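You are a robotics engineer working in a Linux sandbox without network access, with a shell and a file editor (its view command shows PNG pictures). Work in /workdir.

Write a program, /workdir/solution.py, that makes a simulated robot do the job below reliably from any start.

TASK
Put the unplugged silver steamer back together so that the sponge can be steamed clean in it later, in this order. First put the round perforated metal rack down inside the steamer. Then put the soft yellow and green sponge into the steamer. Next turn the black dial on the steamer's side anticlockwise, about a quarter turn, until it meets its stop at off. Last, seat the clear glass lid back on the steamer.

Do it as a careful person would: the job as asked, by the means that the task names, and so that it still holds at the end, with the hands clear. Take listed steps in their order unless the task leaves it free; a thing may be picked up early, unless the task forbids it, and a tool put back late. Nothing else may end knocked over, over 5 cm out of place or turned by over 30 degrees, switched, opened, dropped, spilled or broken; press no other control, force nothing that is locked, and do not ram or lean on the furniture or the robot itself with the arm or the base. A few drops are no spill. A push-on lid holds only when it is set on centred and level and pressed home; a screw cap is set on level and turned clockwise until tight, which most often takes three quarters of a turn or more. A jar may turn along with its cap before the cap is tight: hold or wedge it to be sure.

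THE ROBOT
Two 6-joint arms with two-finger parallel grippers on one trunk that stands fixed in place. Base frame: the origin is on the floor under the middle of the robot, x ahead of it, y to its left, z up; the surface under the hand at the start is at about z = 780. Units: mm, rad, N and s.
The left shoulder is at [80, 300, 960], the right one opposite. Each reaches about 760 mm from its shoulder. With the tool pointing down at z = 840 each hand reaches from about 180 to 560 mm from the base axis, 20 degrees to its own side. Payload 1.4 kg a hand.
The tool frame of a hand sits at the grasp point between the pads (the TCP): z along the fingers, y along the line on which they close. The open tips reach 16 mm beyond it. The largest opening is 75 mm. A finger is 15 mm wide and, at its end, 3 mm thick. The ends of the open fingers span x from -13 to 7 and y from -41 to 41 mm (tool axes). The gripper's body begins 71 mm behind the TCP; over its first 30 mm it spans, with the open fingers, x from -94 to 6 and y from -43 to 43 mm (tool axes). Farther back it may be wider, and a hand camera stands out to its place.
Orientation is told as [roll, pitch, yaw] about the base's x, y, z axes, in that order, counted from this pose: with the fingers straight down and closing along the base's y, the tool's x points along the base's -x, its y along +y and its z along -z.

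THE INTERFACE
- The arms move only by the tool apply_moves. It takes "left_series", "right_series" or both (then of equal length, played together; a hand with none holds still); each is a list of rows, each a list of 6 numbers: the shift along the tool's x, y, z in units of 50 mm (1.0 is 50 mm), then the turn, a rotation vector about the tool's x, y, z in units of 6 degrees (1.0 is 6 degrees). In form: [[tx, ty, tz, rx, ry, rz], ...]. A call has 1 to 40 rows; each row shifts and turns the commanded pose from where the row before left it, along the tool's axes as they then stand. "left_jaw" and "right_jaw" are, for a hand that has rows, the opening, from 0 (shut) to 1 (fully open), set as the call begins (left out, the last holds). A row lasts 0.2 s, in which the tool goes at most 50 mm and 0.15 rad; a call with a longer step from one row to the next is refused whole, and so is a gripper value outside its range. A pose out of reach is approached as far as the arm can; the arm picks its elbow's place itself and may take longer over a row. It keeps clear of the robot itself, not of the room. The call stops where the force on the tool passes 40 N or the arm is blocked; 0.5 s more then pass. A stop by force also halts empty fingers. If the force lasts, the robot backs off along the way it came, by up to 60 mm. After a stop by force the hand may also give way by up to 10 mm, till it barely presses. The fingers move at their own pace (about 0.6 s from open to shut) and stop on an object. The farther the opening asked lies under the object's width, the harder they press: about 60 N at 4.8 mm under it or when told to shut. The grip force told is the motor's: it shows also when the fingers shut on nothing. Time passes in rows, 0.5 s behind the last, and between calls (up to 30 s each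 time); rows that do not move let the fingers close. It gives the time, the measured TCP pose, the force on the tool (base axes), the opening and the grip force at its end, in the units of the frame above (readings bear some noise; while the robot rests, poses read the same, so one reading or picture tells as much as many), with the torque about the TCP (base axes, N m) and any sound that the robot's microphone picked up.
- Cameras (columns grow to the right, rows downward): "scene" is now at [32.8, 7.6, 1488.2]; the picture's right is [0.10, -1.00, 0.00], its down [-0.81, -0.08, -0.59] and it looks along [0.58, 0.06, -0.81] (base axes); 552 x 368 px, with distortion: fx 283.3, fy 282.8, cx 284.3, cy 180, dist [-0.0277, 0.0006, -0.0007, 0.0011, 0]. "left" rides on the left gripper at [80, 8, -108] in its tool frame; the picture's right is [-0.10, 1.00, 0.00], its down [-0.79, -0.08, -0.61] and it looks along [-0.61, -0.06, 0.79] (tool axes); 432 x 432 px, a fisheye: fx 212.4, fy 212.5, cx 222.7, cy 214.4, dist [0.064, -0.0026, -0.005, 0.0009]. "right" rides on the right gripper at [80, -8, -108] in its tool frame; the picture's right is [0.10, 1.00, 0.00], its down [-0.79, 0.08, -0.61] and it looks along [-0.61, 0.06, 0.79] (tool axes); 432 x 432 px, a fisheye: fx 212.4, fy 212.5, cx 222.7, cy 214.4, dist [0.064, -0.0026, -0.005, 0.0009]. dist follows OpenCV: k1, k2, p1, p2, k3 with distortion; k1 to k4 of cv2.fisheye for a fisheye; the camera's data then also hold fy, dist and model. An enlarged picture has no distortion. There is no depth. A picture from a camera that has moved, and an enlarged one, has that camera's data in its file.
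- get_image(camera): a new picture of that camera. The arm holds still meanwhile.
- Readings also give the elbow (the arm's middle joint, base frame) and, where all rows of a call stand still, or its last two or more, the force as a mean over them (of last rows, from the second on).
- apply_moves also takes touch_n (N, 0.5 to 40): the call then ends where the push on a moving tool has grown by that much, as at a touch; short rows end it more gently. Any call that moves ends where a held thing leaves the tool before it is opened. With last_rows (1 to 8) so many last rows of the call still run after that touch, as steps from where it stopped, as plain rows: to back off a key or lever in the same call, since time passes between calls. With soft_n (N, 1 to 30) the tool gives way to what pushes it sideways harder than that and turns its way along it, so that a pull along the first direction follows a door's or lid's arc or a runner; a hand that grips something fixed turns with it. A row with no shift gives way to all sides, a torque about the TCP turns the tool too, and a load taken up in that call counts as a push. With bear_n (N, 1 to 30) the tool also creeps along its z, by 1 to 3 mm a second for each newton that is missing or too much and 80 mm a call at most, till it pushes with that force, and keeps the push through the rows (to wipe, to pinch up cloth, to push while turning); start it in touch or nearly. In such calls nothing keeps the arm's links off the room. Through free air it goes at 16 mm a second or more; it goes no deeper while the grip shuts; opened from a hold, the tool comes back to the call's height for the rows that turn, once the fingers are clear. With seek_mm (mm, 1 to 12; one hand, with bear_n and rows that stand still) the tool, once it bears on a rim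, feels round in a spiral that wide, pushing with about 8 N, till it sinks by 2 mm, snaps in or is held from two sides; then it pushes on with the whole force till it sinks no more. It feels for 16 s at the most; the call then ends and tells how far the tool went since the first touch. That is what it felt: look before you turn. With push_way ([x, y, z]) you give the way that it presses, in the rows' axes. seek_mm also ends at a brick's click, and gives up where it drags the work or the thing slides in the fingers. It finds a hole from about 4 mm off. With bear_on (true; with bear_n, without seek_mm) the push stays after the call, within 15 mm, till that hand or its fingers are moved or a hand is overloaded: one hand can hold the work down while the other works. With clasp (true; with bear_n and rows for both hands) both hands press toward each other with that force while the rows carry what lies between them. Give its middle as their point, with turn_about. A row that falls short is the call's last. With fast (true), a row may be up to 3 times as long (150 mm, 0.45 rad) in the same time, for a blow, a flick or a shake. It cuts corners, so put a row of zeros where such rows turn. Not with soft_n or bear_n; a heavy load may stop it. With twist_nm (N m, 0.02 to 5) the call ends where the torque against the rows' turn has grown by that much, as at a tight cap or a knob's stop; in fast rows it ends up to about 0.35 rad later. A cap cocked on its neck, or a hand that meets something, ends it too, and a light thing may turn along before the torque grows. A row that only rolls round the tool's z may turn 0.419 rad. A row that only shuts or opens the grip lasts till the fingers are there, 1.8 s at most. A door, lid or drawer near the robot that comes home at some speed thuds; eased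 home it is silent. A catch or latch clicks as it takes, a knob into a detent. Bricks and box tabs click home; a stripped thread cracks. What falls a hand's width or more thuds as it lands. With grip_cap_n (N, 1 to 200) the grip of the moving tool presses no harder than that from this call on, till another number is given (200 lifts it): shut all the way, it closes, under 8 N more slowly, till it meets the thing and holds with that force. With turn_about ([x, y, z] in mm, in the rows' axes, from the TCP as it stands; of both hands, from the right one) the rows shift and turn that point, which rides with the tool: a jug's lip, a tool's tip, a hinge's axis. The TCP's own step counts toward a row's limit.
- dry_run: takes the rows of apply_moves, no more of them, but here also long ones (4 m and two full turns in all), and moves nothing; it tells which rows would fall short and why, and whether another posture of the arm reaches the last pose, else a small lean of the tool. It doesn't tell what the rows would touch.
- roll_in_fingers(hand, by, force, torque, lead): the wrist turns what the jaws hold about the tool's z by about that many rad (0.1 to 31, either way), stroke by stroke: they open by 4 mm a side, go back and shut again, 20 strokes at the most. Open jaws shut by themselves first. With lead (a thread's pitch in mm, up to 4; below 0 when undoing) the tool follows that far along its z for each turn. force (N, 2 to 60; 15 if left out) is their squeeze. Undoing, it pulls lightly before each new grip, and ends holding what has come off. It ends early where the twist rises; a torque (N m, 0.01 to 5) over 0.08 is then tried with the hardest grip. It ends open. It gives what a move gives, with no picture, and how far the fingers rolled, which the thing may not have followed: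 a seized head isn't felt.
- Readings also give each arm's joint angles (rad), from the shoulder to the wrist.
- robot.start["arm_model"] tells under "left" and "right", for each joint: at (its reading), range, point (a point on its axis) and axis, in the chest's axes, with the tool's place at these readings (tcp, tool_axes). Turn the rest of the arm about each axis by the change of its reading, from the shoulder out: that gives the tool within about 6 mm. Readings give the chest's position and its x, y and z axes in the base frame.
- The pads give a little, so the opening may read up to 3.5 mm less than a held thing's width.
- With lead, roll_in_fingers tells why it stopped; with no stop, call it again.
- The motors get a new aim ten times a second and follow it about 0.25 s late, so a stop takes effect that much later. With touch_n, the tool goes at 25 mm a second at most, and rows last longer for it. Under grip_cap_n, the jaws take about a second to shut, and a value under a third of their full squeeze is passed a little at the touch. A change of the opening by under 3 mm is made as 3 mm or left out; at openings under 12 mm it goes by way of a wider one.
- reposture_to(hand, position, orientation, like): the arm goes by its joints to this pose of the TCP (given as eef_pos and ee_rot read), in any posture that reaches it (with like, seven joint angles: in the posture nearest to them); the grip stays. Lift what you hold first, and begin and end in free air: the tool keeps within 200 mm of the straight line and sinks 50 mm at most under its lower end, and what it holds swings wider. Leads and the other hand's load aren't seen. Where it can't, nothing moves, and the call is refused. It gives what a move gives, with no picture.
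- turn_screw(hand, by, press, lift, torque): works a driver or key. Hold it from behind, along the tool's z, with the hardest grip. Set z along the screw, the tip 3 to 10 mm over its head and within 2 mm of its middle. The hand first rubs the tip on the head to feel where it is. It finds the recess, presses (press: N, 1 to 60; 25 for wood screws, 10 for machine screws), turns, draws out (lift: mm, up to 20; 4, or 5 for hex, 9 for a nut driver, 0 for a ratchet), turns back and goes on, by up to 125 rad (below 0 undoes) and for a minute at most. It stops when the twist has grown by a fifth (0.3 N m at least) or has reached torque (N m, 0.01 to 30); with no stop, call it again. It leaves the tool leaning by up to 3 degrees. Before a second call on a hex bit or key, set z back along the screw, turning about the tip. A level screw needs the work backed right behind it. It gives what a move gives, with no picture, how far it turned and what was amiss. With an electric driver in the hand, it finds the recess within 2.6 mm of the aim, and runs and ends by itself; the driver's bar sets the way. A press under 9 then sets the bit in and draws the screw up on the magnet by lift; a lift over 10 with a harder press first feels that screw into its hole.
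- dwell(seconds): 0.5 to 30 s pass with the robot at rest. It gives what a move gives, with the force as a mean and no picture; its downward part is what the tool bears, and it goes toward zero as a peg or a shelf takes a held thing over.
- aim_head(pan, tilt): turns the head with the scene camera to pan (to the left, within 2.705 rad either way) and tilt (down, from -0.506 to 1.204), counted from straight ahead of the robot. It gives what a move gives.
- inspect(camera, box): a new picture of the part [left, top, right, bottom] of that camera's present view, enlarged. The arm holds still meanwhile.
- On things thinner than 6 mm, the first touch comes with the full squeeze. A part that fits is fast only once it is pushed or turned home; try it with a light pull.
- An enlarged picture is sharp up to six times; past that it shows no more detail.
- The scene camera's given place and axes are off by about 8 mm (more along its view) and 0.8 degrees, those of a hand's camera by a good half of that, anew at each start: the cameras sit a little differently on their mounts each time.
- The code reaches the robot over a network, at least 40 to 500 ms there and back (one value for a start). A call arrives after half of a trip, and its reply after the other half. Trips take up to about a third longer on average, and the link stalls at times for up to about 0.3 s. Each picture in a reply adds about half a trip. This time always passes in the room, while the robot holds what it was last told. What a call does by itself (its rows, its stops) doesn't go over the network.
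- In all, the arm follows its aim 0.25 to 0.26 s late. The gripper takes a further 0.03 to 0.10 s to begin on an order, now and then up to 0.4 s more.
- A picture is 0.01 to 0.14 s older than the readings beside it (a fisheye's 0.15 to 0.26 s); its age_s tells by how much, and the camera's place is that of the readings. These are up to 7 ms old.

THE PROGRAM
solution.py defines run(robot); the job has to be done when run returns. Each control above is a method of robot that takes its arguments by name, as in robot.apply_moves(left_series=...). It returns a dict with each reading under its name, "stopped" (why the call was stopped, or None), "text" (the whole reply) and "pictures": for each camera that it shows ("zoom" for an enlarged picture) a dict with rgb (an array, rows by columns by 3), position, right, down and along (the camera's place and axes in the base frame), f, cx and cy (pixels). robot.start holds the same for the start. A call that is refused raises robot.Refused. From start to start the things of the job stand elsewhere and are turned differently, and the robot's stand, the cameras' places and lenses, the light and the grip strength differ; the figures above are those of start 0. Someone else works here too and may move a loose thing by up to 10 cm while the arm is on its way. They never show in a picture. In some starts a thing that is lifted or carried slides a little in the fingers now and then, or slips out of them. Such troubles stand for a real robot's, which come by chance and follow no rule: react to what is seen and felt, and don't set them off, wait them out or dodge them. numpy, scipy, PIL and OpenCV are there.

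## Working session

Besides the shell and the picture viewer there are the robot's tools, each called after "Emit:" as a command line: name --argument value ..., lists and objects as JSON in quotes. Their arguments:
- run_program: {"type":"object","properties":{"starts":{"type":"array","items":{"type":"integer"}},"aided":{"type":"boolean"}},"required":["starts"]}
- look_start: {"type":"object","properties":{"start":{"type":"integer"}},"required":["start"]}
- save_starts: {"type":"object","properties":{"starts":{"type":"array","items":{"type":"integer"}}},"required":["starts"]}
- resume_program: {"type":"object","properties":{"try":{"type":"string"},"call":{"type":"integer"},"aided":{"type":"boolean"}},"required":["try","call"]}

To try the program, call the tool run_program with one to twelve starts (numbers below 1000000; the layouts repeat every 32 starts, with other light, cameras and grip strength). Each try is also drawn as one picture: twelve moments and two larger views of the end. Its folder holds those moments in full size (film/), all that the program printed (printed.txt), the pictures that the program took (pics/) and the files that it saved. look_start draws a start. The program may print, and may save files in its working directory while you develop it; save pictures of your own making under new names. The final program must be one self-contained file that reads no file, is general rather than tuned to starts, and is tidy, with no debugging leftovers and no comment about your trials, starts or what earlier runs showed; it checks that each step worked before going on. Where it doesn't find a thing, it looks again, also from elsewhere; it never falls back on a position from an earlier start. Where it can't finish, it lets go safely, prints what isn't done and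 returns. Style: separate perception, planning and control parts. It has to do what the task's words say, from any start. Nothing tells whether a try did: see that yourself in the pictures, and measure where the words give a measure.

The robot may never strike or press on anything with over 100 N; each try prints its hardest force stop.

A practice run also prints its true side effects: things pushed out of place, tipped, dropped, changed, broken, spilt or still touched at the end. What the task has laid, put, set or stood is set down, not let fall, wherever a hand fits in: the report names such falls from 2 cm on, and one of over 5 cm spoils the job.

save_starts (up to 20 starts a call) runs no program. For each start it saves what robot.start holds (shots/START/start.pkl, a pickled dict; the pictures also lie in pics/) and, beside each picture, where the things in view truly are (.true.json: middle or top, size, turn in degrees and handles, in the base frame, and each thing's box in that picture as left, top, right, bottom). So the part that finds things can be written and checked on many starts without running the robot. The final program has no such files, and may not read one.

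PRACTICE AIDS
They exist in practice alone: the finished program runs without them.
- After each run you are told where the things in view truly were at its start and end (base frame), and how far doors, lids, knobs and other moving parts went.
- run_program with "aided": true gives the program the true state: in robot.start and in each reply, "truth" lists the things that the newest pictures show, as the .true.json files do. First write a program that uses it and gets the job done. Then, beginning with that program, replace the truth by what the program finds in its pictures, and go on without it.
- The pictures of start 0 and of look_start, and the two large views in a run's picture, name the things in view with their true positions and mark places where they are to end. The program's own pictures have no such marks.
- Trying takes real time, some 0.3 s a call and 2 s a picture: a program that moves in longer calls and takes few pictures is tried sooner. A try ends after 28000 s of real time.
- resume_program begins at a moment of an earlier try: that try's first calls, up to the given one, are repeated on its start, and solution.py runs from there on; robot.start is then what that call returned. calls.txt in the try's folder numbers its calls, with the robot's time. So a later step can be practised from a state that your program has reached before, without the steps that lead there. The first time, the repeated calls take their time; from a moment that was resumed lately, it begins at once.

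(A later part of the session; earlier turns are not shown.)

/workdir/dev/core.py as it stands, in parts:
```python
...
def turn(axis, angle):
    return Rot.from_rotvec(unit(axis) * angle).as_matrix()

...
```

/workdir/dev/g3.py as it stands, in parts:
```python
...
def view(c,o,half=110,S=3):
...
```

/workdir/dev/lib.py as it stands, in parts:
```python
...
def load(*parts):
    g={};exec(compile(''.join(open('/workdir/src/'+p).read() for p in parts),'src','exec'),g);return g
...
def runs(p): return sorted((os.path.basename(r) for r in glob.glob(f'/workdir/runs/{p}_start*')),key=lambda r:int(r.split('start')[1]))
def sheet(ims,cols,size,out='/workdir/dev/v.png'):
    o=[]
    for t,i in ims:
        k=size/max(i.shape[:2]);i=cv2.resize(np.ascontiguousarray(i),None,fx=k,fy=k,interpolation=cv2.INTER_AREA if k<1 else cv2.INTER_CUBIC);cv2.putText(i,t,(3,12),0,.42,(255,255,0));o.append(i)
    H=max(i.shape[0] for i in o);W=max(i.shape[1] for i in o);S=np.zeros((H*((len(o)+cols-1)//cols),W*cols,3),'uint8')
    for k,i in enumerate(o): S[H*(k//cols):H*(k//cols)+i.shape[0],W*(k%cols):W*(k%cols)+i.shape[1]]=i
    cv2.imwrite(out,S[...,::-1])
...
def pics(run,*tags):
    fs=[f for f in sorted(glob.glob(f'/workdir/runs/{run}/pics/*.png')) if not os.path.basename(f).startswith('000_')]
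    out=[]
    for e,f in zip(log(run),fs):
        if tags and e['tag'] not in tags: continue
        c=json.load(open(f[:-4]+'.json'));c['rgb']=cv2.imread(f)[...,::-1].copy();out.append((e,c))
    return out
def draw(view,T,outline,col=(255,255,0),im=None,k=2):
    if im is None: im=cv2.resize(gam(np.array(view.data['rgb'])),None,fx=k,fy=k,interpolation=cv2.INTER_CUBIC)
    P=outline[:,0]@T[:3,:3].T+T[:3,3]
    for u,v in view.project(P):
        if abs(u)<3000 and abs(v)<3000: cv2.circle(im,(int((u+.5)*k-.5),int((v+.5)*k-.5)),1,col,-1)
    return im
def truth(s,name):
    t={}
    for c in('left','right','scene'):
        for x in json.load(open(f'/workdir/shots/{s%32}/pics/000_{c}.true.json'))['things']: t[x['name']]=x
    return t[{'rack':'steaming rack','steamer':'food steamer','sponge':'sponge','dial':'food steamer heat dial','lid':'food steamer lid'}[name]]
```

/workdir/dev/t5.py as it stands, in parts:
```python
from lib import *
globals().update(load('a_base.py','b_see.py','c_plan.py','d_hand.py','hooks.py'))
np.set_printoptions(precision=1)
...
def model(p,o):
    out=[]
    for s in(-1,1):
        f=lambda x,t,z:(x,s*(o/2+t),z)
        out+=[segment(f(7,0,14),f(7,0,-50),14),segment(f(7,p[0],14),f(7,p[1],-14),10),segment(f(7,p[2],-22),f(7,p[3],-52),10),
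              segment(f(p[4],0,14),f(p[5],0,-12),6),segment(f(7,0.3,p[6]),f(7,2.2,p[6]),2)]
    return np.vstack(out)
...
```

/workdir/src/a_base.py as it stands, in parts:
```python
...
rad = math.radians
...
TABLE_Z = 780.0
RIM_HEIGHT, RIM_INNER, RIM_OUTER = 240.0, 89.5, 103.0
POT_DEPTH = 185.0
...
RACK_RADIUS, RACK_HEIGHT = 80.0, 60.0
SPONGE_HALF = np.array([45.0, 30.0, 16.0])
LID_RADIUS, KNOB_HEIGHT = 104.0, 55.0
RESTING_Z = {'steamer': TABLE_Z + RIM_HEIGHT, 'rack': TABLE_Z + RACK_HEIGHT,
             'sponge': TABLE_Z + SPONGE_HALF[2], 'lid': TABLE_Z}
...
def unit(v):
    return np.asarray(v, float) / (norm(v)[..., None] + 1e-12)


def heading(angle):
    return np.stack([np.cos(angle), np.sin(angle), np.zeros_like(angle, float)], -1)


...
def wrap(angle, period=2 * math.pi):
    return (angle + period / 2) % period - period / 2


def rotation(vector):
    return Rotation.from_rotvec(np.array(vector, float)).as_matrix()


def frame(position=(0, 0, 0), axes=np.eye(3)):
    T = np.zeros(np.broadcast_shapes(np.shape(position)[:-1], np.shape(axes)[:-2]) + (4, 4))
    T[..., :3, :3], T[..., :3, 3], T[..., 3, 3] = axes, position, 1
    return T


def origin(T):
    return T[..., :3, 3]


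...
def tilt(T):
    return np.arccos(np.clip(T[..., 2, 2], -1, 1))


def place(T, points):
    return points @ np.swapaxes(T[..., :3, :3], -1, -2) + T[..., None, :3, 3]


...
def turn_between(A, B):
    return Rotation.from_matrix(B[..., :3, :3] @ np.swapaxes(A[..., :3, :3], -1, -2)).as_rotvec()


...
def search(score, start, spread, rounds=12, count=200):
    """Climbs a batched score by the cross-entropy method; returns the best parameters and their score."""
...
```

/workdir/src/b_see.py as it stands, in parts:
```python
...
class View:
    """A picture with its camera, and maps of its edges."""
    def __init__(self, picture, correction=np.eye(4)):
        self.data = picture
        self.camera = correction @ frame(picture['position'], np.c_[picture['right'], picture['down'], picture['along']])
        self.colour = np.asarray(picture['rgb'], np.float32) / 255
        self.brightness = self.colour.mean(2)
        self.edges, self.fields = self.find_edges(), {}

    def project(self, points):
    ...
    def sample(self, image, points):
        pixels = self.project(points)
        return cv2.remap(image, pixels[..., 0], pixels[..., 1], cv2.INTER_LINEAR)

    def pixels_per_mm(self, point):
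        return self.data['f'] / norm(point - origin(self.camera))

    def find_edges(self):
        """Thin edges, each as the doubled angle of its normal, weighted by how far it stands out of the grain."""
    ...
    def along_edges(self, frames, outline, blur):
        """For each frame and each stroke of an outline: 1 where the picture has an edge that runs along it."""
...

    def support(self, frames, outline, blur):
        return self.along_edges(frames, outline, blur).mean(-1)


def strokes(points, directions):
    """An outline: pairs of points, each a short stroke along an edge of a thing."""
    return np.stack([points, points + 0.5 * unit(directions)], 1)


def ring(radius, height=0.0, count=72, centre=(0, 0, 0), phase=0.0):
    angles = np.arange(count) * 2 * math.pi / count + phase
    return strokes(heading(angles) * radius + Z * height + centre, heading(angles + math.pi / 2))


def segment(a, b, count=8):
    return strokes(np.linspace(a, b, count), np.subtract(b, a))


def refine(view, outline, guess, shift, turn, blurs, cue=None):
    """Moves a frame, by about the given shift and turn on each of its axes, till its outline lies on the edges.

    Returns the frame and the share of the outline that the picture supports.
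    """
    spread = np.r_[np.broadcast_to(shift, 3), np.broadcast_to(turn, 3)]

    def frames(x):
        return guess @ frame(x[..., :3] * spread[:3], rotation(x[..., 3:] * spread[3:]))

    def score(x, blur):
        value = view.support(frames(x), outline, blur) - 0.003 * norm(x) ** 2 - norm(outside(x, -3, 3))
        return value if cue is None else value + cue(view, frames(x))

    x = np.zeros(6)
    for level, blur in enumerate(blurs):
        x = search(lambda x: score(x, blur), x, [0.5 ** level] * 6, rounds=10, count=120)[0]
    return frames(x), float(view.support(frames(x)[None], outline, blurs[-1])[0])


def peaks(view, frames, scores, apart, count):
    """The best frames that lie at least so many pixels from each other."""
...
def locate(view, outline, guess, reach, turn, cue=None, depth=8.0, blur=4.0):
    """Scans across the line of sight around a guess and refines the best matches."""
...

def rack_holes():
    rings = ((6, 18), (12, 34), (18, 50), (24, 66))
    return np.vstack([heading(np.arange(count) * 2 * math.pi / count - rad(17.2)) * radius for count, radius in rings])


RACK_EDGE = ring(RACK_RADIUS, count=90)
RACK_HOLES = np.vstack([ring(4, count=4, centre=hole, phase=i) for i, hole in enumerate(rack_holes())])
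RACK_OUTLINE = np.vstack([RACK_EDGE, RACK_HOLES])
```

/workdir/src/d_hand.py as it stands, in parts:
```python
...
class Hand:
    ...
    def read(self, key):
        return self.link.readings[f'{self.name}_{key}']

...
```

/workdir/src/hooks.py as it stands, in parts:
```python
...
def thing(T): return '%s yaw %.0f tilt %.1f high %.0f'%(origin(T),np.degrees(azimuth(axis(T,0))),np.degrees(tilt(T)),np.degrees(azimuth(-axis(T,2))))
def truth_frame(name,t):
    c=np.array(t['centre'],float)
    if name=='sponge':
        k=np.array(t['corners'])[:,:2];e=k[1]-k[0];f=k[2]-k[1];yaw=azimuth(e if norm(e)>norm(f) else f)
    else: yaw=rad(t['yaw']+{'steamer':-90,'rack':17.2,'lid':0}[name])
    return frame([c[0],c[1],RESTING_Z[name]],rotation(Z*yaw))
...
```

View /workdir/dev/v.png

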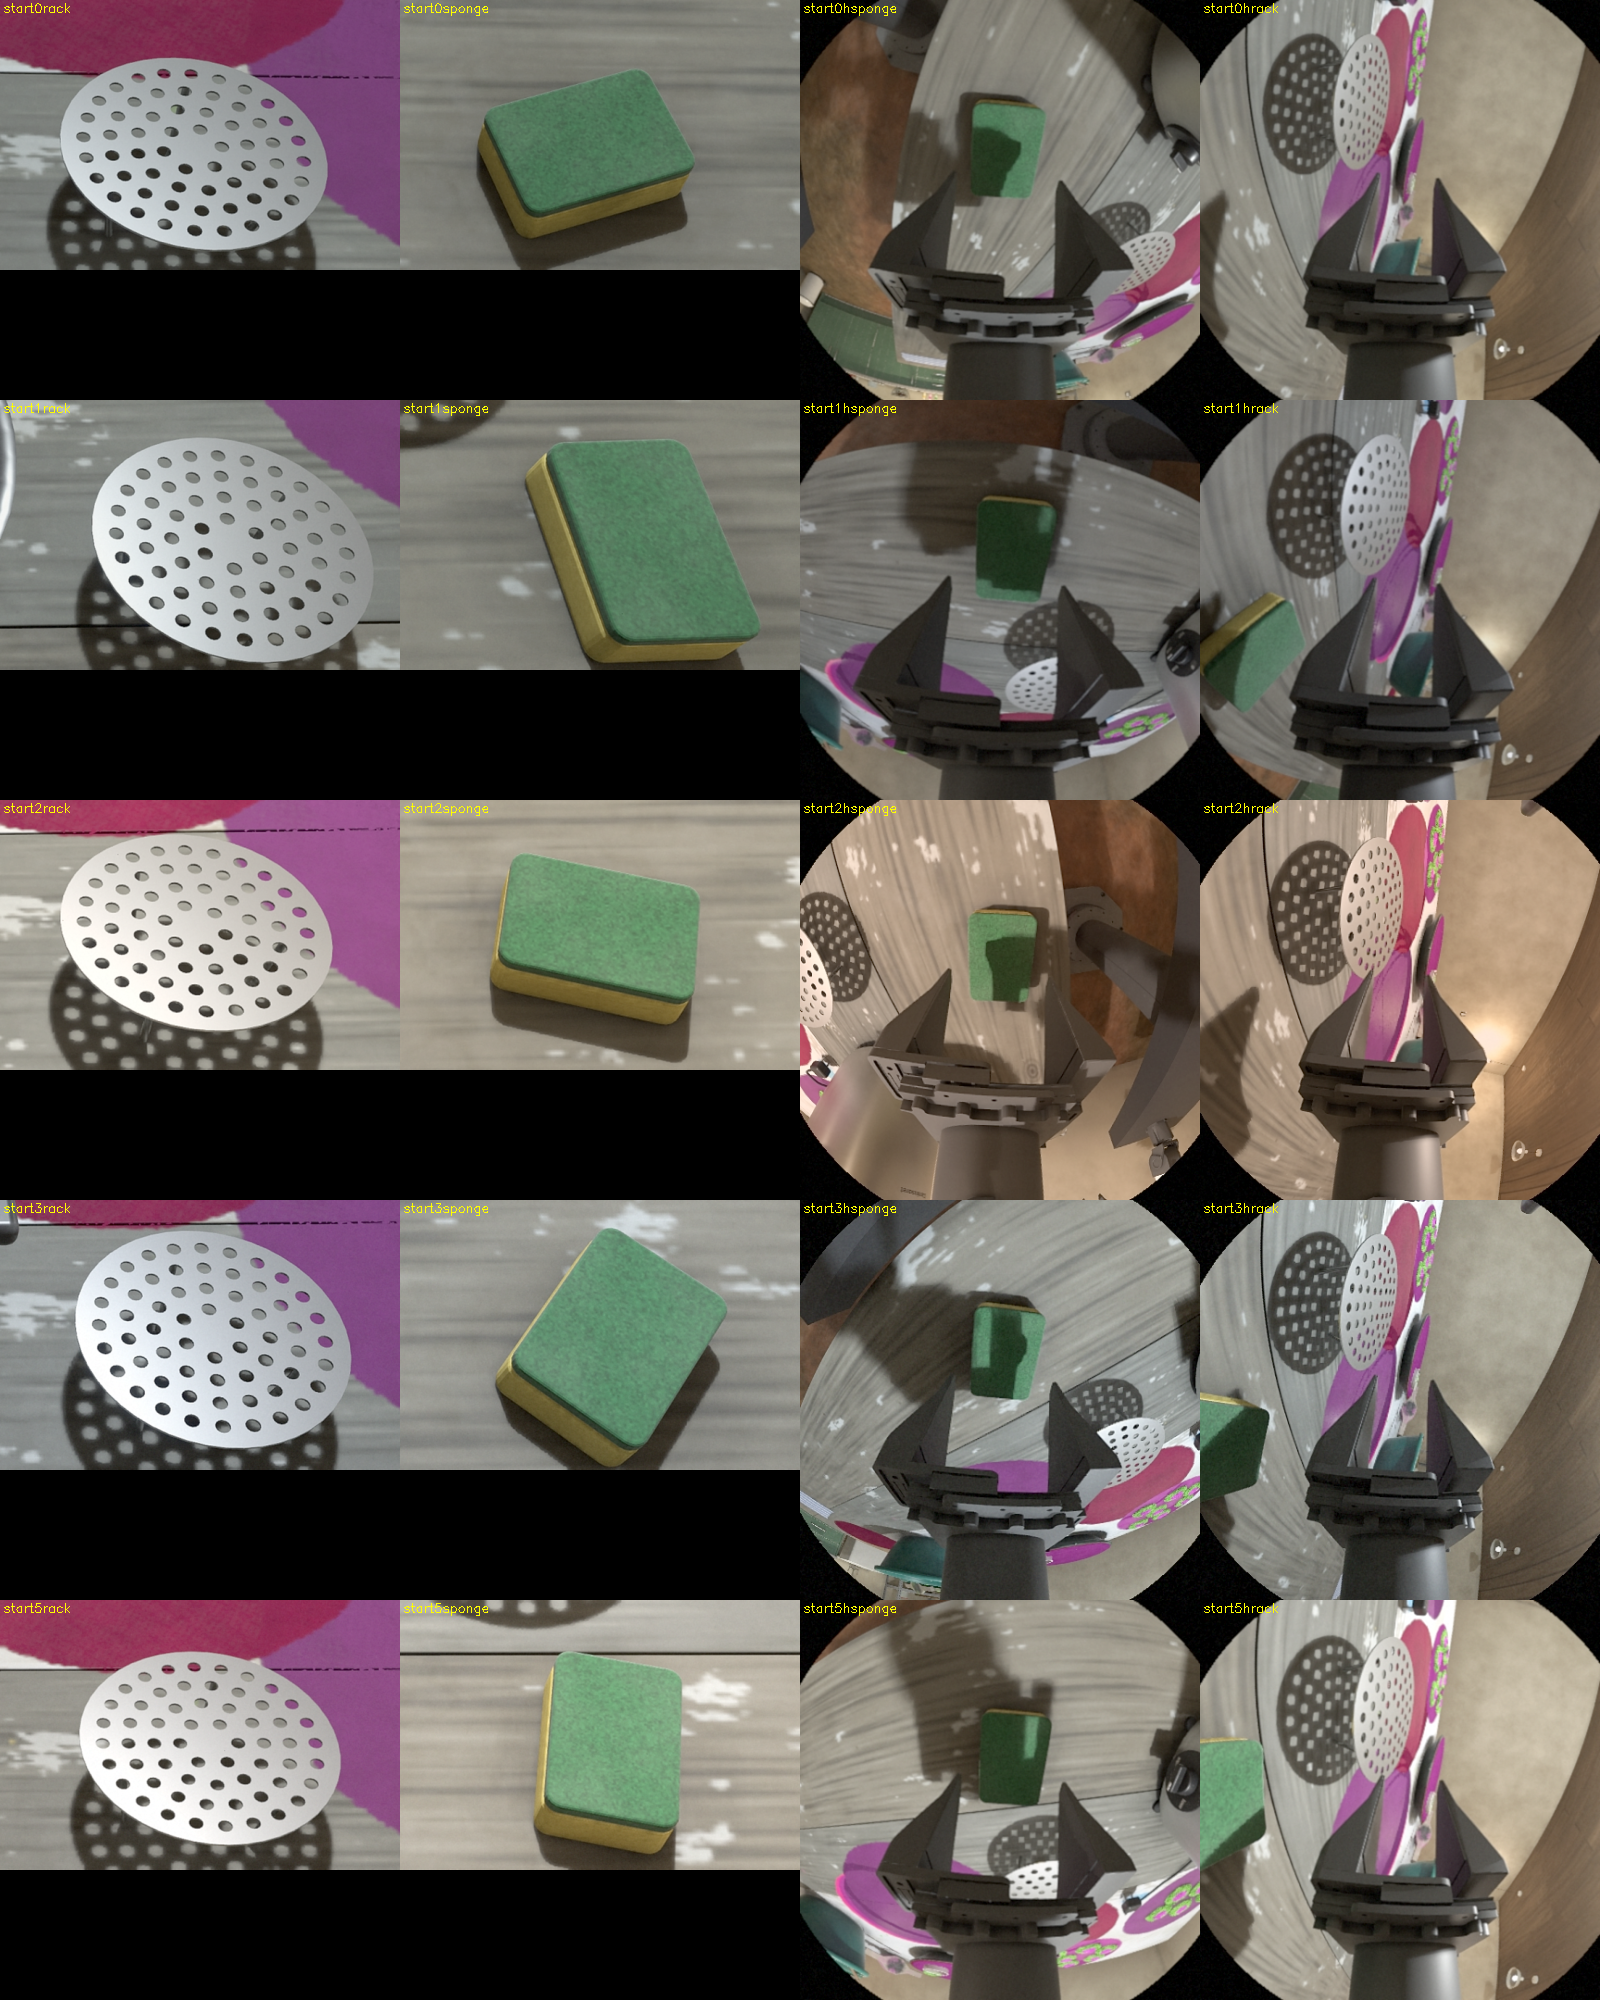

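```bash
cd /workdir/src; python - <<'E'
s=open('b_see.py').read()
s=s[:s.index('def rack_holes')]
s=s.replace('''def ring(radius, height=0.0, count=72, centre=(0, 0, 0), phase=0.0):
    angles = np.arange(count) * 2 * math.pi / count + phase
    return strokes(heading(angles) * radius + Z * height + centre, heading(angles + math.pi / 2))
''','''def ring(radius, height=0.0, count=72, centre=(0, 0, 0), phase=0.0, bulge=0.0):
    """A ring about z; it may bulge toward four corners, as the rims of the steamer and of its lid do."""
    def at(angles):
        return heading(angles) * (radius - bulge * np.cos(4 * angles))[:, None] + Z * height + centre
    angles = np.arange(count) * 2 * math.pi / count + phase
    return strokes(at(angles), at(angles + 0.01) - at(angles - 0.01))
''')
s=s.replace('''def refine(view''','''def rectangle(half_x, half_y, centre, rounding=0.0, count=8):
    x, y = X * half_x, Y * half_y
    sides = [(y * side, x - X * rounding) for side in (-1, 1)] + [(x * side, y - Y * rounding) for side in (-1, 1)]
    return np.vstack([segment(centre + middle - half, centre + middle + half, count) for middle, half in sides])


def disc(radius, height=0.0, count=40):
    """Points spread evenly over a disc."""
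    index = np.arange(count)
    return heading(index * 2.4) * radius * np.sqrt((index[:, None] + 0.5) / count) + Z * height


def refine(view''')
s+='''def best_turn(view, outline, T, period, blur, step=rad(1.5)):
    """The frame turned about its z to where the outline fits best."""
    frames = T @ frame(axes=rotation(Z * np.arange(-period / 2, period / 2, step)[:, None]))
    return frames[np.argmax(view.support(frames, outline, blur))]
'''
s=s.replace('''        self.edges, self.fields = self.find_edges(), {}
''','''        red, green, blue = np.moveaxis(cv2.GaussianBlur(self.colour, (0, 0), 1.0), 2, 0)
        total = red + green + blue + 0.03
        self.spongy = np.clip(np.minimum(green - blue, 2 * green - 1.3 * red) / total, 0, 0.2) * 5
        self.pale = np.minimum(np.minimum(red, green), blue) ** 0.5
        self.edges, self.fields = self.find_edges(), {}
''')
s=s.replace('''    def pixels_per_mm''','''    def contrast(self, image, frames, inside, around):
        """For each frame: how much higher an image reads at some of its points than at others."""
        return self.sample(image, place(frames, inside)).mean(-1) - self.sample(image, place(frames, around)).mean(-1)

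    def pixels_per_mm''')
open('b_see.py','w').write(s)
open('b_things.py','w').write('''

RACK_EDGE = ring(RACK_RADIUS, count=90)
RACK_HOLES = np.vstack([ring(4, count=4, centre=heading(i * 2 * math.pi / count - rad(17.2)) * radius, phase=i)
                        for count, radius in ((6, 18), (12, 34), (18, 50), (24, 66)) for i in range(count)])
STEAMER_RIM = np.vstack([ring(107, -2, bulge=1.5), ring(92.8, -1.5, bulge=1.5)])
STEAMER_HANDLES = np.vstack([rectangle(30, 12, np.array([0, 119 * side, height]), 3, 6)
                             for side in (-1, 1) for height in (-31, -45)])
LID_OUTLINE = np.vstack([ring(106.7, 12.7, bulge=1.5), ring(94.3, 16.6, bulge=1.5), ring(22.4, 57, 36)])
SPONGE_TOP = rectangle(45, 30, Z * 15, 8, 12)
SPONGE_OUTLINE = np.vstack([SPONGE_TOP, rectangle(45, 30, Z * -15, 8, 4)])


def dark_inside(view, frames):
    return -1.5 * view.contrast(view.pale, frames, disc(80), ring(101, count=24)[:, 0])


def pale_plate(view, frames):
    return 1.5 * view.contrast(view.pale, frames, disc(76), ring(92, count=24)[:, 0])


def dark_knob(view, frames):
    return -1.5 * view.contrast(view.pale, frames, disc(17, 57, 12), ring(36, 57, 16)[:, 0])


def sponge_colour(view, frames):
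    return view.contrast(view.spongy, frames, rectangle(37, 23, Z * 15, 4, 5)[:, 0], rectangle(62, 47, Z * 8, 4, 5)[:, 0])


class Shape:
    """How a thing looks: a coarse outline to find it by, a fine one to measure it by, and a cue of its shades."""

    def __init__(self, coarse, fine, period, cue):
        self.coarse, self.fine, self.period, self.cue = coarse, fine, period, cue

    def candidates(self, view, height, count=3):
        """The likeliest places of the thing anywhere on the table."""
        x, y = np.meshgrid(np.arange(150.0, 820, 7), np.arange(-600.0, 600, 7))
        frames = frame(np.c_[x.ravel(), y.ravel(), np.full(x.size, height)])
        likely = frames[np.argsort(-self.cue(view, frames))[:2500]]
        if self.coarse is SPONGE_TOP:
            likely = (likely[:, None] @ frame(axes=rotation(Z * np.arange(12)[:, None] * rad(15)))).reshape(-1, 4, 4)
        return peaks(view, likely, view.support(likely, self.coarse, 2.0) + self.cue(view, likely), 15, count)

    def measure(self, view, guess, reach, lean, depth=8.0, turned=False):
        """The thing's frame near a guess and its support; with turned, the guess says nothing of its turn."""
        T = locate(view, self.coarse, guess, reach, [lean, lean, 0.05], self.cue, depth)[0]
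        if turned:
            T = best_turn(view, self.fine, T, self.period, 1.5)
        return refine(view, self.fine, T, [2, 2, depth / 2], [lean / 2, lean / 2, 0.03], (2.0, 1.3))


SHAPES = {'steamer': Shape(STEAMER_RIM, np.vstack([STEAMER_RIM, STEAMER_HANDLES]), math.pi, dark_inside),
          'rack': Shape(RACK_EDGE, np.vstack([RACK_EDGE, RACK_HOLES]), math.pi / 3, pale_plate),
          'sponge': Shape(SPONGE_TOP, SPONGE_OUTLINE, math.pi, sponge_colour),
          'lid': Shape(LID_OUTLINE, LID_OUTLINE, math.pi / 2, dark_knob)}
''')
E
sed -i 's/RIM_HEIGHT, RIM_INNER, RIM_OUTER = 240.0, 89.5, 103.0/RIM_HEIGHT, RIM_INNER, RIM_OUTER = 240.0, 90.0, 107.0/; s/LID_RADIUS, KNOB_HEIGHT = 104.0, 55.0/LID_RADIUS, KNOB_HEIGHT = 107.0, 55.0/' a_base.py
cd ../dev; cat > t6.py <<'E'
from lib import *
import time
globals().update(load('a_base.py','b_see.py','b_things.py','c_plan.py','d_hand.py','hooks.py'))
CORR=pickle.load(open('corr.pkl','rb'))
for name,S in SHAPES.items():
  print(name)
  for r in runs('011'):
    s=int(r.split('start')[1]);T0=truth_frame(name,truth(s,name));t=time.time()
    v=View(pics(r,'all')[0][1]);C=S.candidates(v,RESTING_Z[name]);sc=[v.support(c[None],S.coarse,2.)[0]+S.cue(v,c[None])[0] for c in C]
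    v=View(pics(r,name)[0][1]);T,q=S.measure(v,C[0],30,.02,turned=True)
    Tc=CORR[s]@T
    print(s,origin(C[0]-T0)[:2],np.round(sc,2).tolist(),'zoom %.2f'%q,origin(Tc-T0),'yaw %.1f tilt %.1f'%(np.degrees(wrap(turn_between(T0,Tc)[2],S.period)),np.degrees(tilt(Tc))),end=' ')
    for e,c in pics(r,{'steamer':'hpot'}.get(name,'h'+name))[:1]:
        v=View(c);T,q=S.measure(v,T0,40,.04);print('| hand %.2f'%q,origin(T-T0),np.degrees(turn_between(T0,T)),end=' ')
    print('%.1fs'%(time.time()-t))
E
python t6.py
```

```text
steamer
0 [-9.  6.] [1.0800000429153442, 0.5299999713897705, 0.46000000834465027] zoom 0.51 [-1.   0.1  2.9] yaw 2.3 tilt 0.5 | hand 0.38 [ 3.5 -6.5 -1.8] [-0.1  0.9  2.3] 1.8s
1 [-13. -14.] [1.4500000476837158, 0.5, 0.44999998807907104] zoom 0.42 [-3.5  0.4  3.3] yaw -86.1 tilt 0.8 | hand 0.36 [-2.5 -3.4  7.9] [-4.1  0.6 -2.3] 1.5s
2 [-1. 10.] [1.2799999713897705, 0.5600000023841858, 0.5400000214576721] zoom 0.51 [-2.5  0.3  3.8] yaw -2.1 tilt 0.4 | hand 0.43 [ 4.  18.5 10.1] [ 1.5 -2.7  1.1] 1.7s
3 [-3.  2.] [1.2400000095367432, 0.5699999928474426, 0.47999998927116394] zoom 0.50 [-1.7  0.4  4. ] yaw 2.9 tilt 0.4 | hand 0.43 [-3.2 -0.4 -2.8] [ 1.2 -2.   1.2] 1.8s
5 [-10.  -7.] [1.2400000095367432, 0.47999998927116394, 0.4699999988079071] zoom 0.50 [-1.7  0.   3.6] yaw -85.6 tilt 0.5 | hand 0.34 [-3.7 11.6 17. ] [ 1.3 -1.7  3.1] 1.7s
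7 [10. -2.] [1.5199999809265137, 0.5099999904632568, 0.5] zoom 0.38 [0.3 1.6 1.8] yaw 89.8 tilt 0.5 | hand 0.36 [ 5.4 -4.3  9.4] [-0.9 -0.1  3.2] 1.6s
8 [ 4. -4.] [1.2999999523162842, 0.47999998927116394, 0.4399999976158142] zoom 0.42 [-0.1  1.9  5. ] yaw 2.4 tilt 0.0 | hand 0.37 [ -0.8 -11.6 -15.5] [-3.6  0.6 -3.4] 1.8s
13 [13. -7.] [1.2000000476837158, 0.5099999904632568, 0.5] zoom 0.35 [ 7.5 -0.5 -7.2] yaw 0.4 tilt 1.9 | hand 0.33 [ 2.4 14.3  1.6] [-1.6  1.3 -1.5] 1.6s
17 [-2. -2.] [1.2599999904632568, 0.5699999928474426, 0.5] zoom 0.52 [-3.9 -0.1  4. ] yaw -2.5 tilt 0.3 | hand 0.35 [-3.3 15.2 21.4] [ 0.9 -3.4  5.2] 1.7s
25 [18. -5.] [0.8799999952316284, 0.4699999988079071, 0.46000000834465027] zoom 0.50 [-2.3  0.4  3.8] yaw 3.5 tilt 0.5 | hand 0.36 [-0.7  8.6  6.7] [-2.6 -1.4  2.3] 1.6s
28 [-7.  1.] [1.3300000429153442, 0.5600000023841858, 0.5199999809265137] zoom 0.43 [-1.4  0.4  4.7] yaw 1.9 tilt 0.5 | hand 0.37 [ 0.1  8.4 15.2] [ 1.  -4.  -1.8] 1.7s
29 [-6.  7.] [1.190000057220459, 0.550000011920929, 0.5400000214576721] zoom 0.52 [-0.2  0.5  2.9] yaw -2.3 tilt 0.5 | hand 0.37 [-1.1 12.9  9.3] [ 0.2 -2.3  1.4] 1.6s
rack
0 [-17.  10.] [1.3700000047683716, 0.5199999809265137, 0.47999998927116394] zoom 0.97 [-0.1  0.1  0.1] yaw 0.0 tilt 0.1 | hand 0.52 [  4.6   4.8 -14.1] [1.  2.  0.4] 1.5s
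1 [-10. -15.] [1.2300000190734863, 0.5799999833106995, 0.49000000953674316] zoom 0.97 [ 0.1 -0.1 -0.2] yaw 0.1 tilt 0.1 | hand 0.56 [-8.7  8.4 -4.9] [0.9 1.3 0.7] 1.4s
2 [1. 7.] [1.2799999713897705, 0.5899999737739563, 0.5099999904632568] zoom 0.96 [-0.1  0.   0.1] yaw 0.0 tilt 0.1 | hand 0.58 [-0.6 -2.1  8.5] [-2.4 -3.1  1. ] 1.5s
3 [2. 0.] [1.3200000524520874, 0.550000011920929, 0.44999998807907104] zoom 0.98 [-0.2  0.1  0.2] yaw 0.0 tilt 0.1 | hand 0.55 [ 6.4 -2.1 -5.1] [2.2 0.6 0.2] 1.6s
5 [-7.  0.] [1.4500000476837158, 0.5199999809265137, 0.5] zoom 0.98 [ 0.1 -0.  -0.1] yaw -0.1 tilt 0.0 | hand 0.54 [-4.6 -1.5 23.6] [-1.3 -4.3  0.3] 1.5s
7 [9. 5.] [1.2599999904632568, 0.5600000023841858, 0.5299999713897705] zoom 0.97 [-0.  0.  0.] yaw -0.0 tilt 0.1 | hand 0.52 [-1.   5.4 -5.5] [-3.6  0.3  2.8] 1.5s
8 [2. 3.] [1.3799999952316284, 0.5299999713897705, 0.5199999809265137] zoom 0.98 [-0.1  0.1  0.1] yaw 0.1 tilt 0.1 | hand 0.50 [ 13.5  -4.  -29.2] [1.2 3.9 0.5] 1.5s
13 [ 15. -11.] [1.350000023841858, 0.5, 0.47999998927116394] zoom 0.97 [-0.2  0.1  0.2] yaw -0.1 tilt 0.0 | hand 0.55 [-3.8  1.8  0.2] [-4.4 -0.8  2.5] 1.4s
17 [-1.  7.] [1.350000023841858, 0.6600000262260437, 0.49000000953674316] zoom 0.98 [-0.1  0.   0.1] yaw -0.1 tilt 0.0 | hand 0.56 [-8.4 -2.7 20. ] [-4.1 -3.9 -0.6] 1.6s
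25 [ 15. -15.] [1.2699999809265137, 0.47999998927116394, 0.46000000834465027] zoom 0.98 [ 0.  -0.  -0.1] yaw -0.0 tilt 0.0 | hand 0.53 [  6.7  -9.  -13.2] [-0.3  0.6 -0.9] 1.4s
28 [-4.  9.] [1.3799999952316284, 0.5600000023841858, 0.5400000214576721] zoom 0.98 [-0.2  0.2  0.2] yaw -0.0 tilt 0.1 | hand 0.53 [-2.4 -1.6  9.3] [ 0.8 -2.1 -1.1] 1.5s
29 [-7. 10.] [1.4199999570846558, 0.6100000143051147, 0.5299999713897705] zoom 0.98 [ 0.1 -0.  -0.2] yaw 0.0 tilt 0.1 | hand 0.52 [ 9.4 -4.5  0.2] [-0.2 -1.6 -0.5] 0.8s
sponge
0 [-9. 13.] [1.2400000095367432, 0.7300000190734863, 0.6800000071525574] zoom 0.68 [-16.2   9.3  29.3] yaw 0.3 tilt 0.4 | hand 0.50 [-4.8  5.1  8.9] [ 2.1  4.1 -0.2] 1.1s
1 [459. 470.] [1.2400000095367432, 1.1799999475479126, 1.1399999856948853] zoom 0.00 [443.9 455.1  -7.6] yaw -16.3 tilt 1.1 | hand 0.50 [-9.1  4.3 21.5] [ 1.7  2.9 -0.5] 1.0s
2 [-2.  6.] [1.2200000286102295, 0.8399999737739563, 0.6200000047683716] zoom 0.70 [-17.6  10.6  34.4] yaw -0.4 tilt 1.2 | hand 0.50 [5.8 2.6 2.4] [2.  0.2 0.9] 0.9s
3 [-6. -4.] [1.3200000524520874, 1.2400000095367432, 1.149999976158142] zoom 0.68 [-5.9 10.1 17.1] yaw 0.1 tilt 1.5 | hand 0.58 [-2.4 -0.6  6.2] [ 0.8  0.6 -1.7] 1.0s
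5 [-4. -1.] [1.25, 0.8500000238418579, 0.8299999833106995] zoom 0.45 [-7.6  7.9 14.3] yaw -0.3 tilt 1.5 | hand 0.56 [-2.2  6.8  9.9] [-0.8 -5.7  0.5] 1.0s
7 [442. 445.] [1.309999942779541, 1.2300000190734863, 1.190000057220459] zoom 0.00 [412.8 415.  -15.8] yaw 77.1 tilt 0.1 | hand 0.52 [-11.9   5.1  16.2] [0.  2.3 4.5] 1.0s
8 [376. 470.] [1.2599999904632568, 1.2300000190734863, 1.1399999856948853] zoom 0.00 [350.9 437.1 -22.4] yaw 74.1 tilt 0.8 | hand 0.50 [-4.6  2.   3.6] [-3.   0.7 -0.7] 0.9s
13 [487. 423.] [1.2100000381469727, 1.159999966621399, 1.0499999523162842] zoom 0.00 [461.6 396.8 -34.3] yaw -85.4 tilt 0.6 | hand 0.58 [-5.4  0.   6. ] [0.9 0.3 3.5] 1.0s
17 [-2.  6.] [1.0800000429153442, 0.6600000262260437, 0.6499999761581421] zoom 0.74 [-22.8  16.   33.2] yaw -0.2 tilt 0.9 | hand 0.59 [ 3.3 -3.5 11.9] [-0.1 -2.   3.3] 1.1s
25 [455. 585.] [1.309999942779541, 1.0499999523162842, 0.8600000143051147] zoom 0.00 [443.5 562.4 -44.6] yaw -60.2 tilt 0.4 | hand 0.51 [-10.2  -3.3   4.3] [-1.9  1.6  1. ] 1.0s
28 [-11.   3.] [1.2400000095367432, 1.2100000381469727, 1.1699999570846558] zoom 0.66 [-7.5  9.  24.8] yaw -0.5 tilt 3.4 | hand 0.51 [-4.2  3.8  9.9] [ 1.1 -0.5 -1.1] 1.3s
29 [-5. 12.] [1.159999966621399, 0.6700000166893005, 0.6000000238418579] zoom 0.52 [-22.3  12.4  34.4] yaw -0.2 tilt 3.3 | hand 0.54 [ 0.9 -3.   6.1] [ 5.8 -1.3  1.6] 1.3s
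lid
0 [-5.  0.] [0.8899999856948853, 0.41999998688697815, 0.41999998688697815] zoom 0.71 [ 2.   0.5 -2.4] yaw -2.0 tilt 0.5 | hand 0.41 [ -5.3   0.2 -19.9] [-0.6  3.7  0.9] 1.7s
1 [-24. -19.] [0.8500000238418579, 0.5199999809265137, 0.5099999904632568] zoom 0.64 [-3.2 -0.1 -1.8] yaw -2.4 tilt 0.5 | hand 0.41 [ -0.2  -4.8 -17.3] [-3.8  3.1  4.5] 1.6s
2 [-10.   5.] [0.9700000286102295, 0.47999998927116394, 0.4399999976158142] zoom 0.66 [-1.  -0.4 -0.8] yaw 3.5 tilt 0.4 | hand 0.41 [-1.9 -0.2  6.6] [ 1.5 -2.2  4.7] 1.6s
3 [-14.  -2.] [0.9200000166893005, 0.5199999809265137, 0.4399999976158142] zoom 0.67 [ 1.2 -0.1 -1.7] yaw 0.3 tilt 0.3 | hand 0.31 [  4.7  -2.6 -22.6] [-0.2  2.1  5.2] 1.6s
5 [-12. -15.] [0.8700000047683716, 0.5199999809265137, 0.47999998927116394] zoom 0.63 [-0.4 -0.1 -1.9] yaw -3.3 tilt 0.5 | hand 0.44 [-3.4  1.5 -2.3] [ 1.3 -0.7  0.7] 1.7s
7 [ 4. -1.] [0.8700000047683716, 0.5699999928474426, 0.5299999713897705] zoom 0.43 [ 8.1  4.8 -9.3] yaw 21.2 tilt 3.1 | hand 0.37 [ 3.6  3.6 -2.2] [-0.1  0.2  1.1] 1.6s
8 [8. 4.] [0.8999999761581421, 0.46000000834465027, 0.44999998807907104] zoom 0.73 [ 4.5  1.2 -1.4] yaw -0.4 tilt 0.2 | hand 0.40 [-1.5 -7.4 11.2] [-0.7 -3.1 -1.1] 1.6s
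13 [7. 1.] [0.8999999761581421, 0.47999998927116394, 0.44999998807907104] zoom 0.72 [ 2.   0.6 -1.3] yaw -0.2 tilt 0.2 | hand 0.36 [ 2.2  7.  -1.9] [ 0.6 -0.1  4.7] 1.9s
17 [-8. -1.] [0.9900000095367432, 0.46000000834465027, 0.4300000071525574] zoom 0.69 [-2.8 -0.9 -2.4] yaw 1.5 tilt 0.5 | hand 0.49 [-14.7  -4.7 -18. ] [ 2.1  3.4 -3. ] 1.7s
25 [-5.  2.] [0.8100000023841858, 0.6100000143051147, 0.5299999713897705] zoom 0.63 [-1.8 -0.6 -0.5] yaw 0.7 tilt 0.3 | hand 0.24 [ -2.1  -9.6 -26.1] [2.2 5.7 1.6] 1.6s
28 [-18.  13.] [0.949999988079071, 0.5699999928474426, 0.5099999904632568] zoom 0.63 [ 2.   0.1 -1.5] yaw -1.0 tilt 0.6 | hand 0.45 [ 1.   0.7 -0.4] [ 0.9 -1.1 -1.3] 1.5s
29 [-15.   5.] [0.9800000190734863, 0.4399999976158142, 0.4300000071525574] zoom 0.35 [ 1.2  1.1 -1. ] yaw -16.9 tilt 1.7 | hand 0.33 [9.3 8.7 7.7] [ 0.8 -5.5 -6.3] 1.6s
```

```bash
cd /workdir/dev; cat > t7.py <<'E'
from lib import *
globals().update(load('a_base.py','b_see.py','b_things.py','c_plan.py','d_hand.py','hooks.py'))
CORR=pickle.load(open('corr.pkl','rb'))
def learn(name,model,p,sp,fix=None):
    V=[]
    for r in runs('011'):
        s=int(r.split('start')[1]);T0=truth_frame(name,truth(s,name));v=View(pics(r,name)[0][1],CORR[s]);V.append([v,T0,T0])
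    for blur in(4,2,1.3):
        for v in V: v[2]=refine(v[0],fix if fix is not None else model(p),v[1],[2,2,0],[0,0,0],(4,2,1.3))[0]
        p,q=search(lambda P:np.array([np.mean([v[0].support(v[2][None],m,blur)[0] for v in V]) for m in map(model,P)]),p,np.array(sp)*blur/4,rounds=10,count=64)
    print(name,'%.2f'%q,p,np.mean([origin(v[2]-v[1]) for v in V],0));return p,V
p,V=learn('sponge',lambda p:np.vstack([rectangle(p[0],p[1],Z*p[2],8,12),rectangle(p[3],p[4],Z*p[5],8,12),rectangle(p[3],p[4],Z*p[6],8,12)]),np.r_[45,30,15,45,30,8,-15.],[1]*7)
m=np.vstack([rectangle(p[0],p[1],Z*p[2],8,12),rectangle(p[3],p[4],Z*p[5],8,12),rectangle(p[3],p[4],Z*p[6],8,12)])
o=[('',draw(v[0],v[2],m,k=1)) for v in V[:3]]
p,V=learn('steamer',lambda p:np.vstack([ring(p[0],p[1],bulge=1.5),ring(p[2],p[3],bulge=1.5)]),np.r_[107,-2,92.8,-1.5],[1]*4)
o+=[('',draw(v[0],v[2],STEAMER_HANDLES,k=1)) for v in V[:9]]
p,V=learn('lid',lambda p:np.vstack([ring(p[0],p[1],bulge=1.5),ring(p[2],p[3],bulge=1.5),ring(p[4],p[5],36)]),np.r_[106.7,12.7,94.3,16.6,22.4,57],[1]*6)
sheet(o,3,600)
E
python t7.py
```

```text
sponge 0.36 [ 47.   32.1  18.4  44.8  29.6   7.8 -15.6] [-1.3  2.4  0. ]
steamer 0.69 [107.9  -0.4  93.1  -1.7] [1.6 0.6 0. ]
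lid 0.68 [106.6  13.   94.2  16.7  21.3  53.6] [-0.4 -0.5  0. ]
```

View /workdir/dev/v.png

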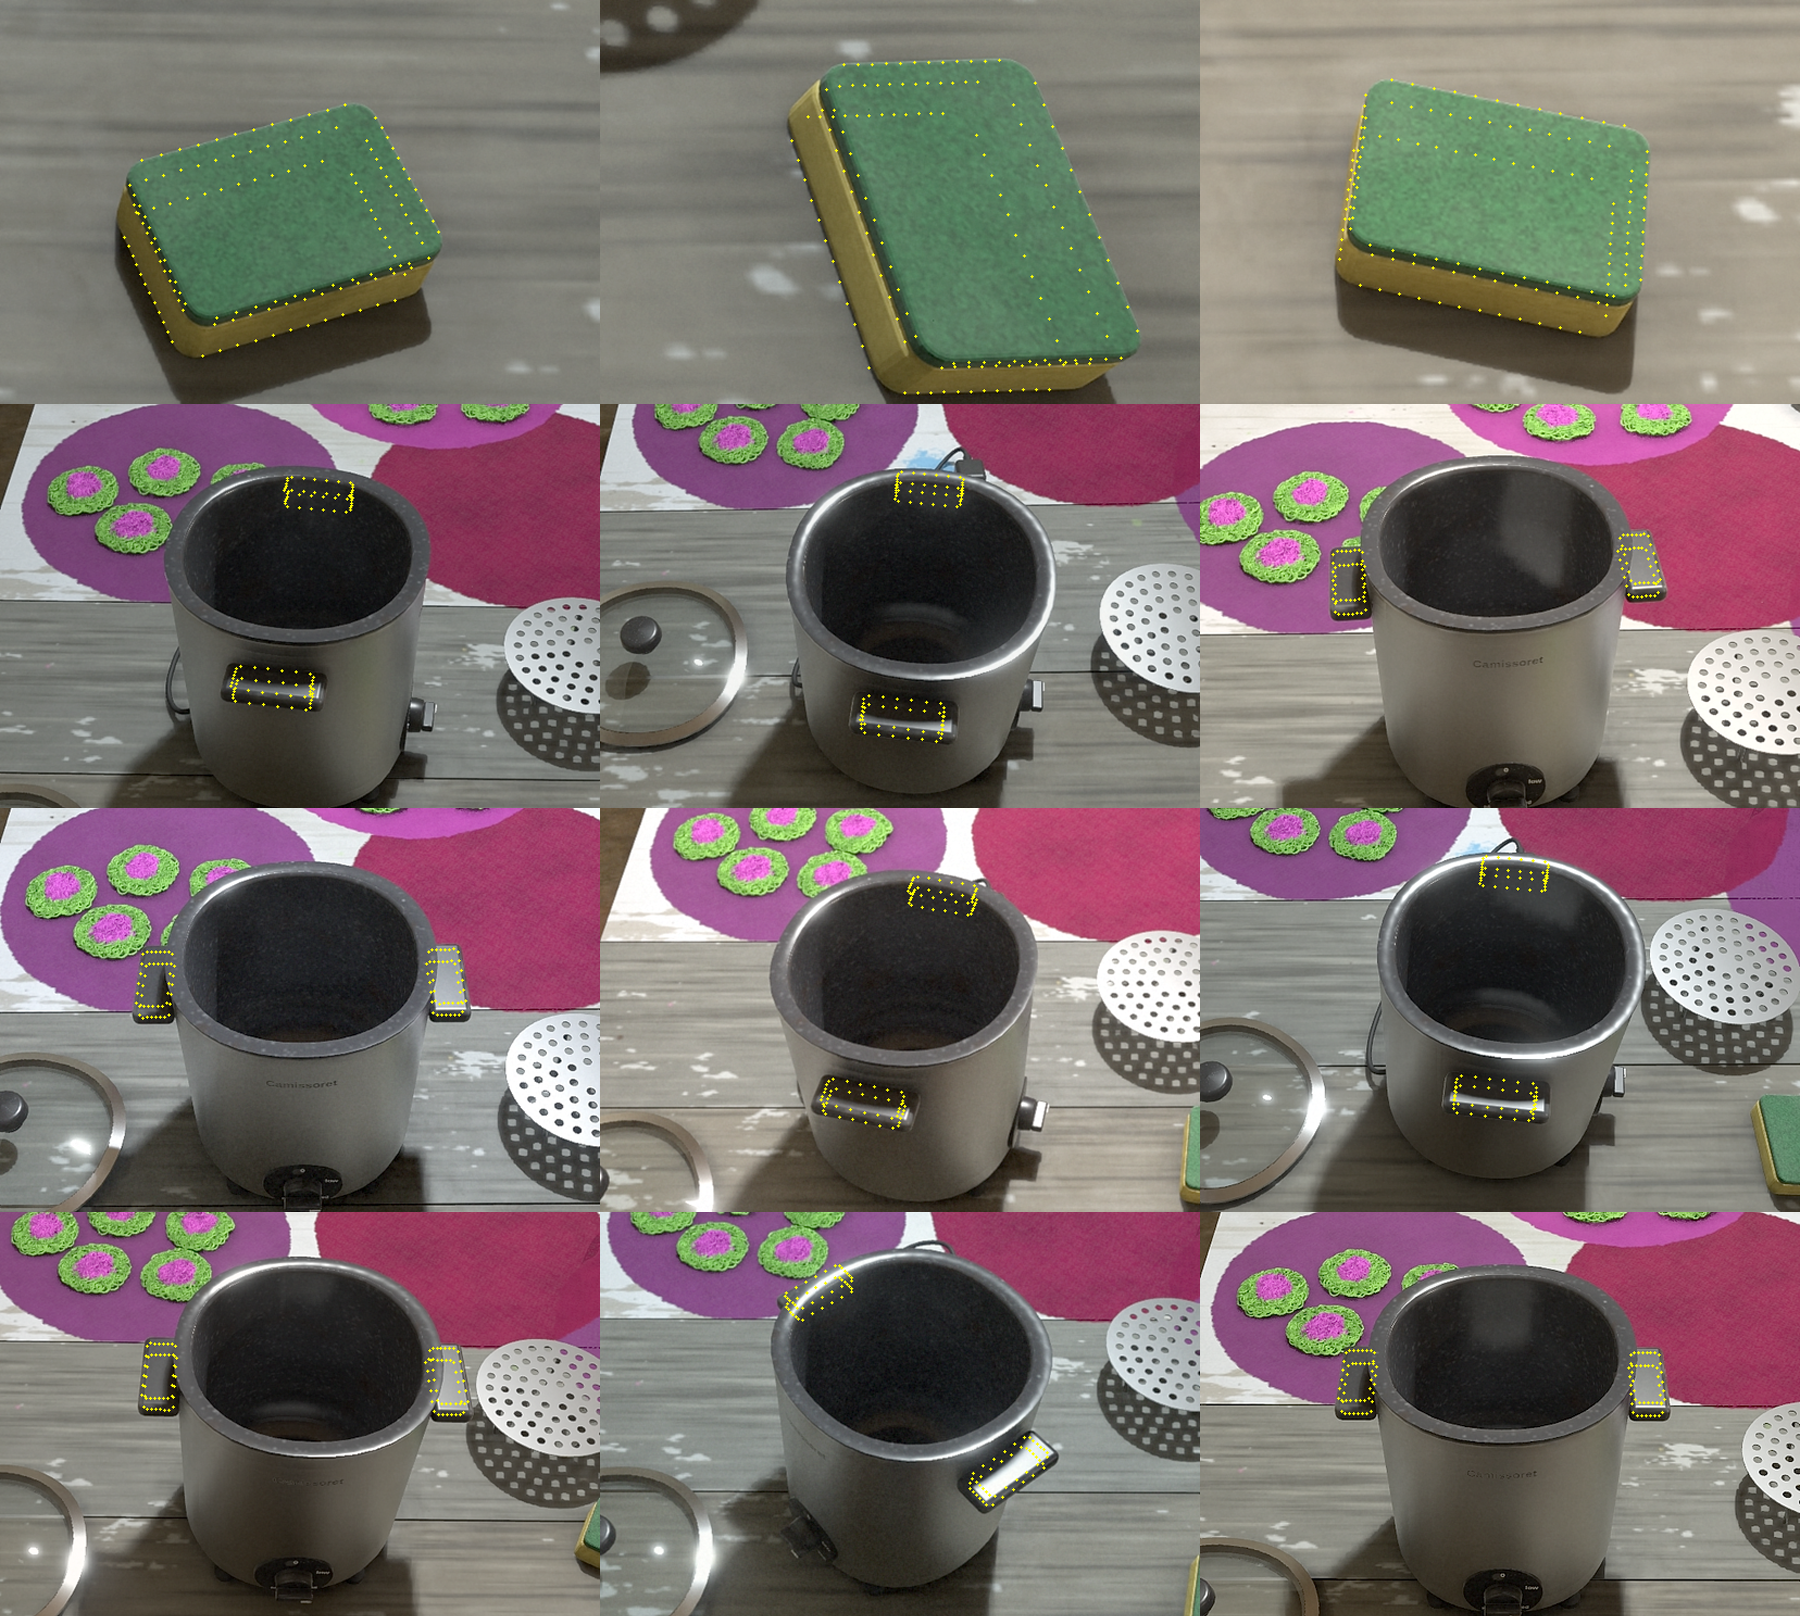

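```bash
cd /workdir/src; python - <<'E'
s=open('b_see.py').read()
s=s.replace('''    def support(self, frames, outline, blur):
        return self.along_edges(frames, outline, blur).mean(-1)
''','''    def support(self, frames, outline, blur):
        """For each frame: the share of the outline's visible strokes that lie on edges."""
        eye = ((origin(self.camera) - origin(frames))[:, None] @ frames[:, :3, :3])[:, 0]
        visible = eye @ outline[:, 2].T >= (outline[:, 0] * outline[:, 2]).sum(1)
        return (self.along_edges(frames, outline, blur) * visible).sum(-1) / np.maximum(visible.sum(-1), 1)
''')
s=s.replace('''    """An outline: pairs of points, each a short stroke along an edge of a thing."""
    return np.stack([points, points + 0.5 * unit(directions)], 1)
''','''    """An outline: short strokes along the edges of a thing, each as its two ends and the side it is seen from."""
    return np.stack([points, points + 0.5 * unit(directions), 0 * points], 1)


def seen_from(side, outline):
    return outline + np.outer([0, 0, 1], side)
''')
open('b_see.py','w').write(s)
E
cd ../dev; cat > t7.py <<'E'
from lib import *
globals().update(load('a_base.py','b_see.py','b_things.py','c_plan.py','d_hand.py','hooks.py'))
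CORR=pickle.load(open('corr.pkl','rb'))
def learn(name,model,p,sp,fix=None):
    V=[]
    for r in runs('011'):
        s=int(r.split('start')[1]);T0=truth_frame(name,truth(s,name));v=View(pics(r,name)[0][1],CORR[s]);V.append([v,T0,T0])
    for blur in(4,2,1.3):
        for v in V: v[2]=refine(v[0],fix if fix is not None else model(p),v[1],[2,2,0],[0,0,0],(4,2,1.3))[0]
        p,q=search(lambda P:np.array([np.mean([v[0].support(v[2][None],m,blur)[0] for v in V]) for m in map(model,P)]),p,np.array(sp)*blur/4,rounds=10,count=64)
    print(name,'%.2f'%q,p,np.mean([origin(v[2]-v[1]) for v in V],0));return p,V
def sp(p):
    o=[]
    for n,t,a,b in((X,Y,p[0],p[1]),(-X,Y,p[0],p[1]),(Y,X,p[1],p[0]),(-Y,X,p[1],p[0])):
        for f,z,e in((-n,p[2],p[5]),(n,p[3],0),(n,p[4],p[6])): o.append(seen_from(f,segment(n*(a+e)+Z*z-t*(b-8),n*(a+e)+Z*z+t*(b-8),10)))
    return np.vstack(o)
learn('sponge',sp,np.r_[45,30,15,8,-15.,0,0],[1,1,1,1,1,.01,.01])
def hd(p):
    o=[]
    for s in(-1,1):
        f=Y*s+Z*.6
        o+=[seen_from(f,segment((-p[0]+4,s*p[1],p[2]),(p[0]-4,s*p[1],p[2]),14))]
        o+=[seen_from(f,segment((x*p[0],s*p[3],p[4]),(x*p[0],s*(p[1]-3),p[4]),8)) for x in(-1,1)]
    return np.vstack(o)
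rim=np.vstack([ring(107.9,-.4,bulge=1.5),ring(93.1,-1.7,bulge=1.5)])
learn('steamer',hd,np.r_[35,134,-42,110,-38.],[2,3,4,1,4],rim)
dl=lambda p:seen_from(X-Z*.3,place(frame((p[1],0,p[2]),np.c_[Y,Z,X]),ring(p[0],count=30).reshape(-1,3)).reshape(-1,3,3)*[[1],[1],[0]])
learn('steamer',dl,np.r_[35,105,-188.],[1,2,1],rim)
E
python t7.py
```

```text
sponge 0.62 [ 45.4  30.7  20.3   8.5 -14.8   0.   -0. ] [-1.1  1.8  0. ]
steamer 0.62 [ 34.8 130.2 -30.2 125.1 -30.1] [1.6 0.6 0. ]
steamer 0.43 [  35.9  104.  -189.5] [1.6 0.6 0. ]
```

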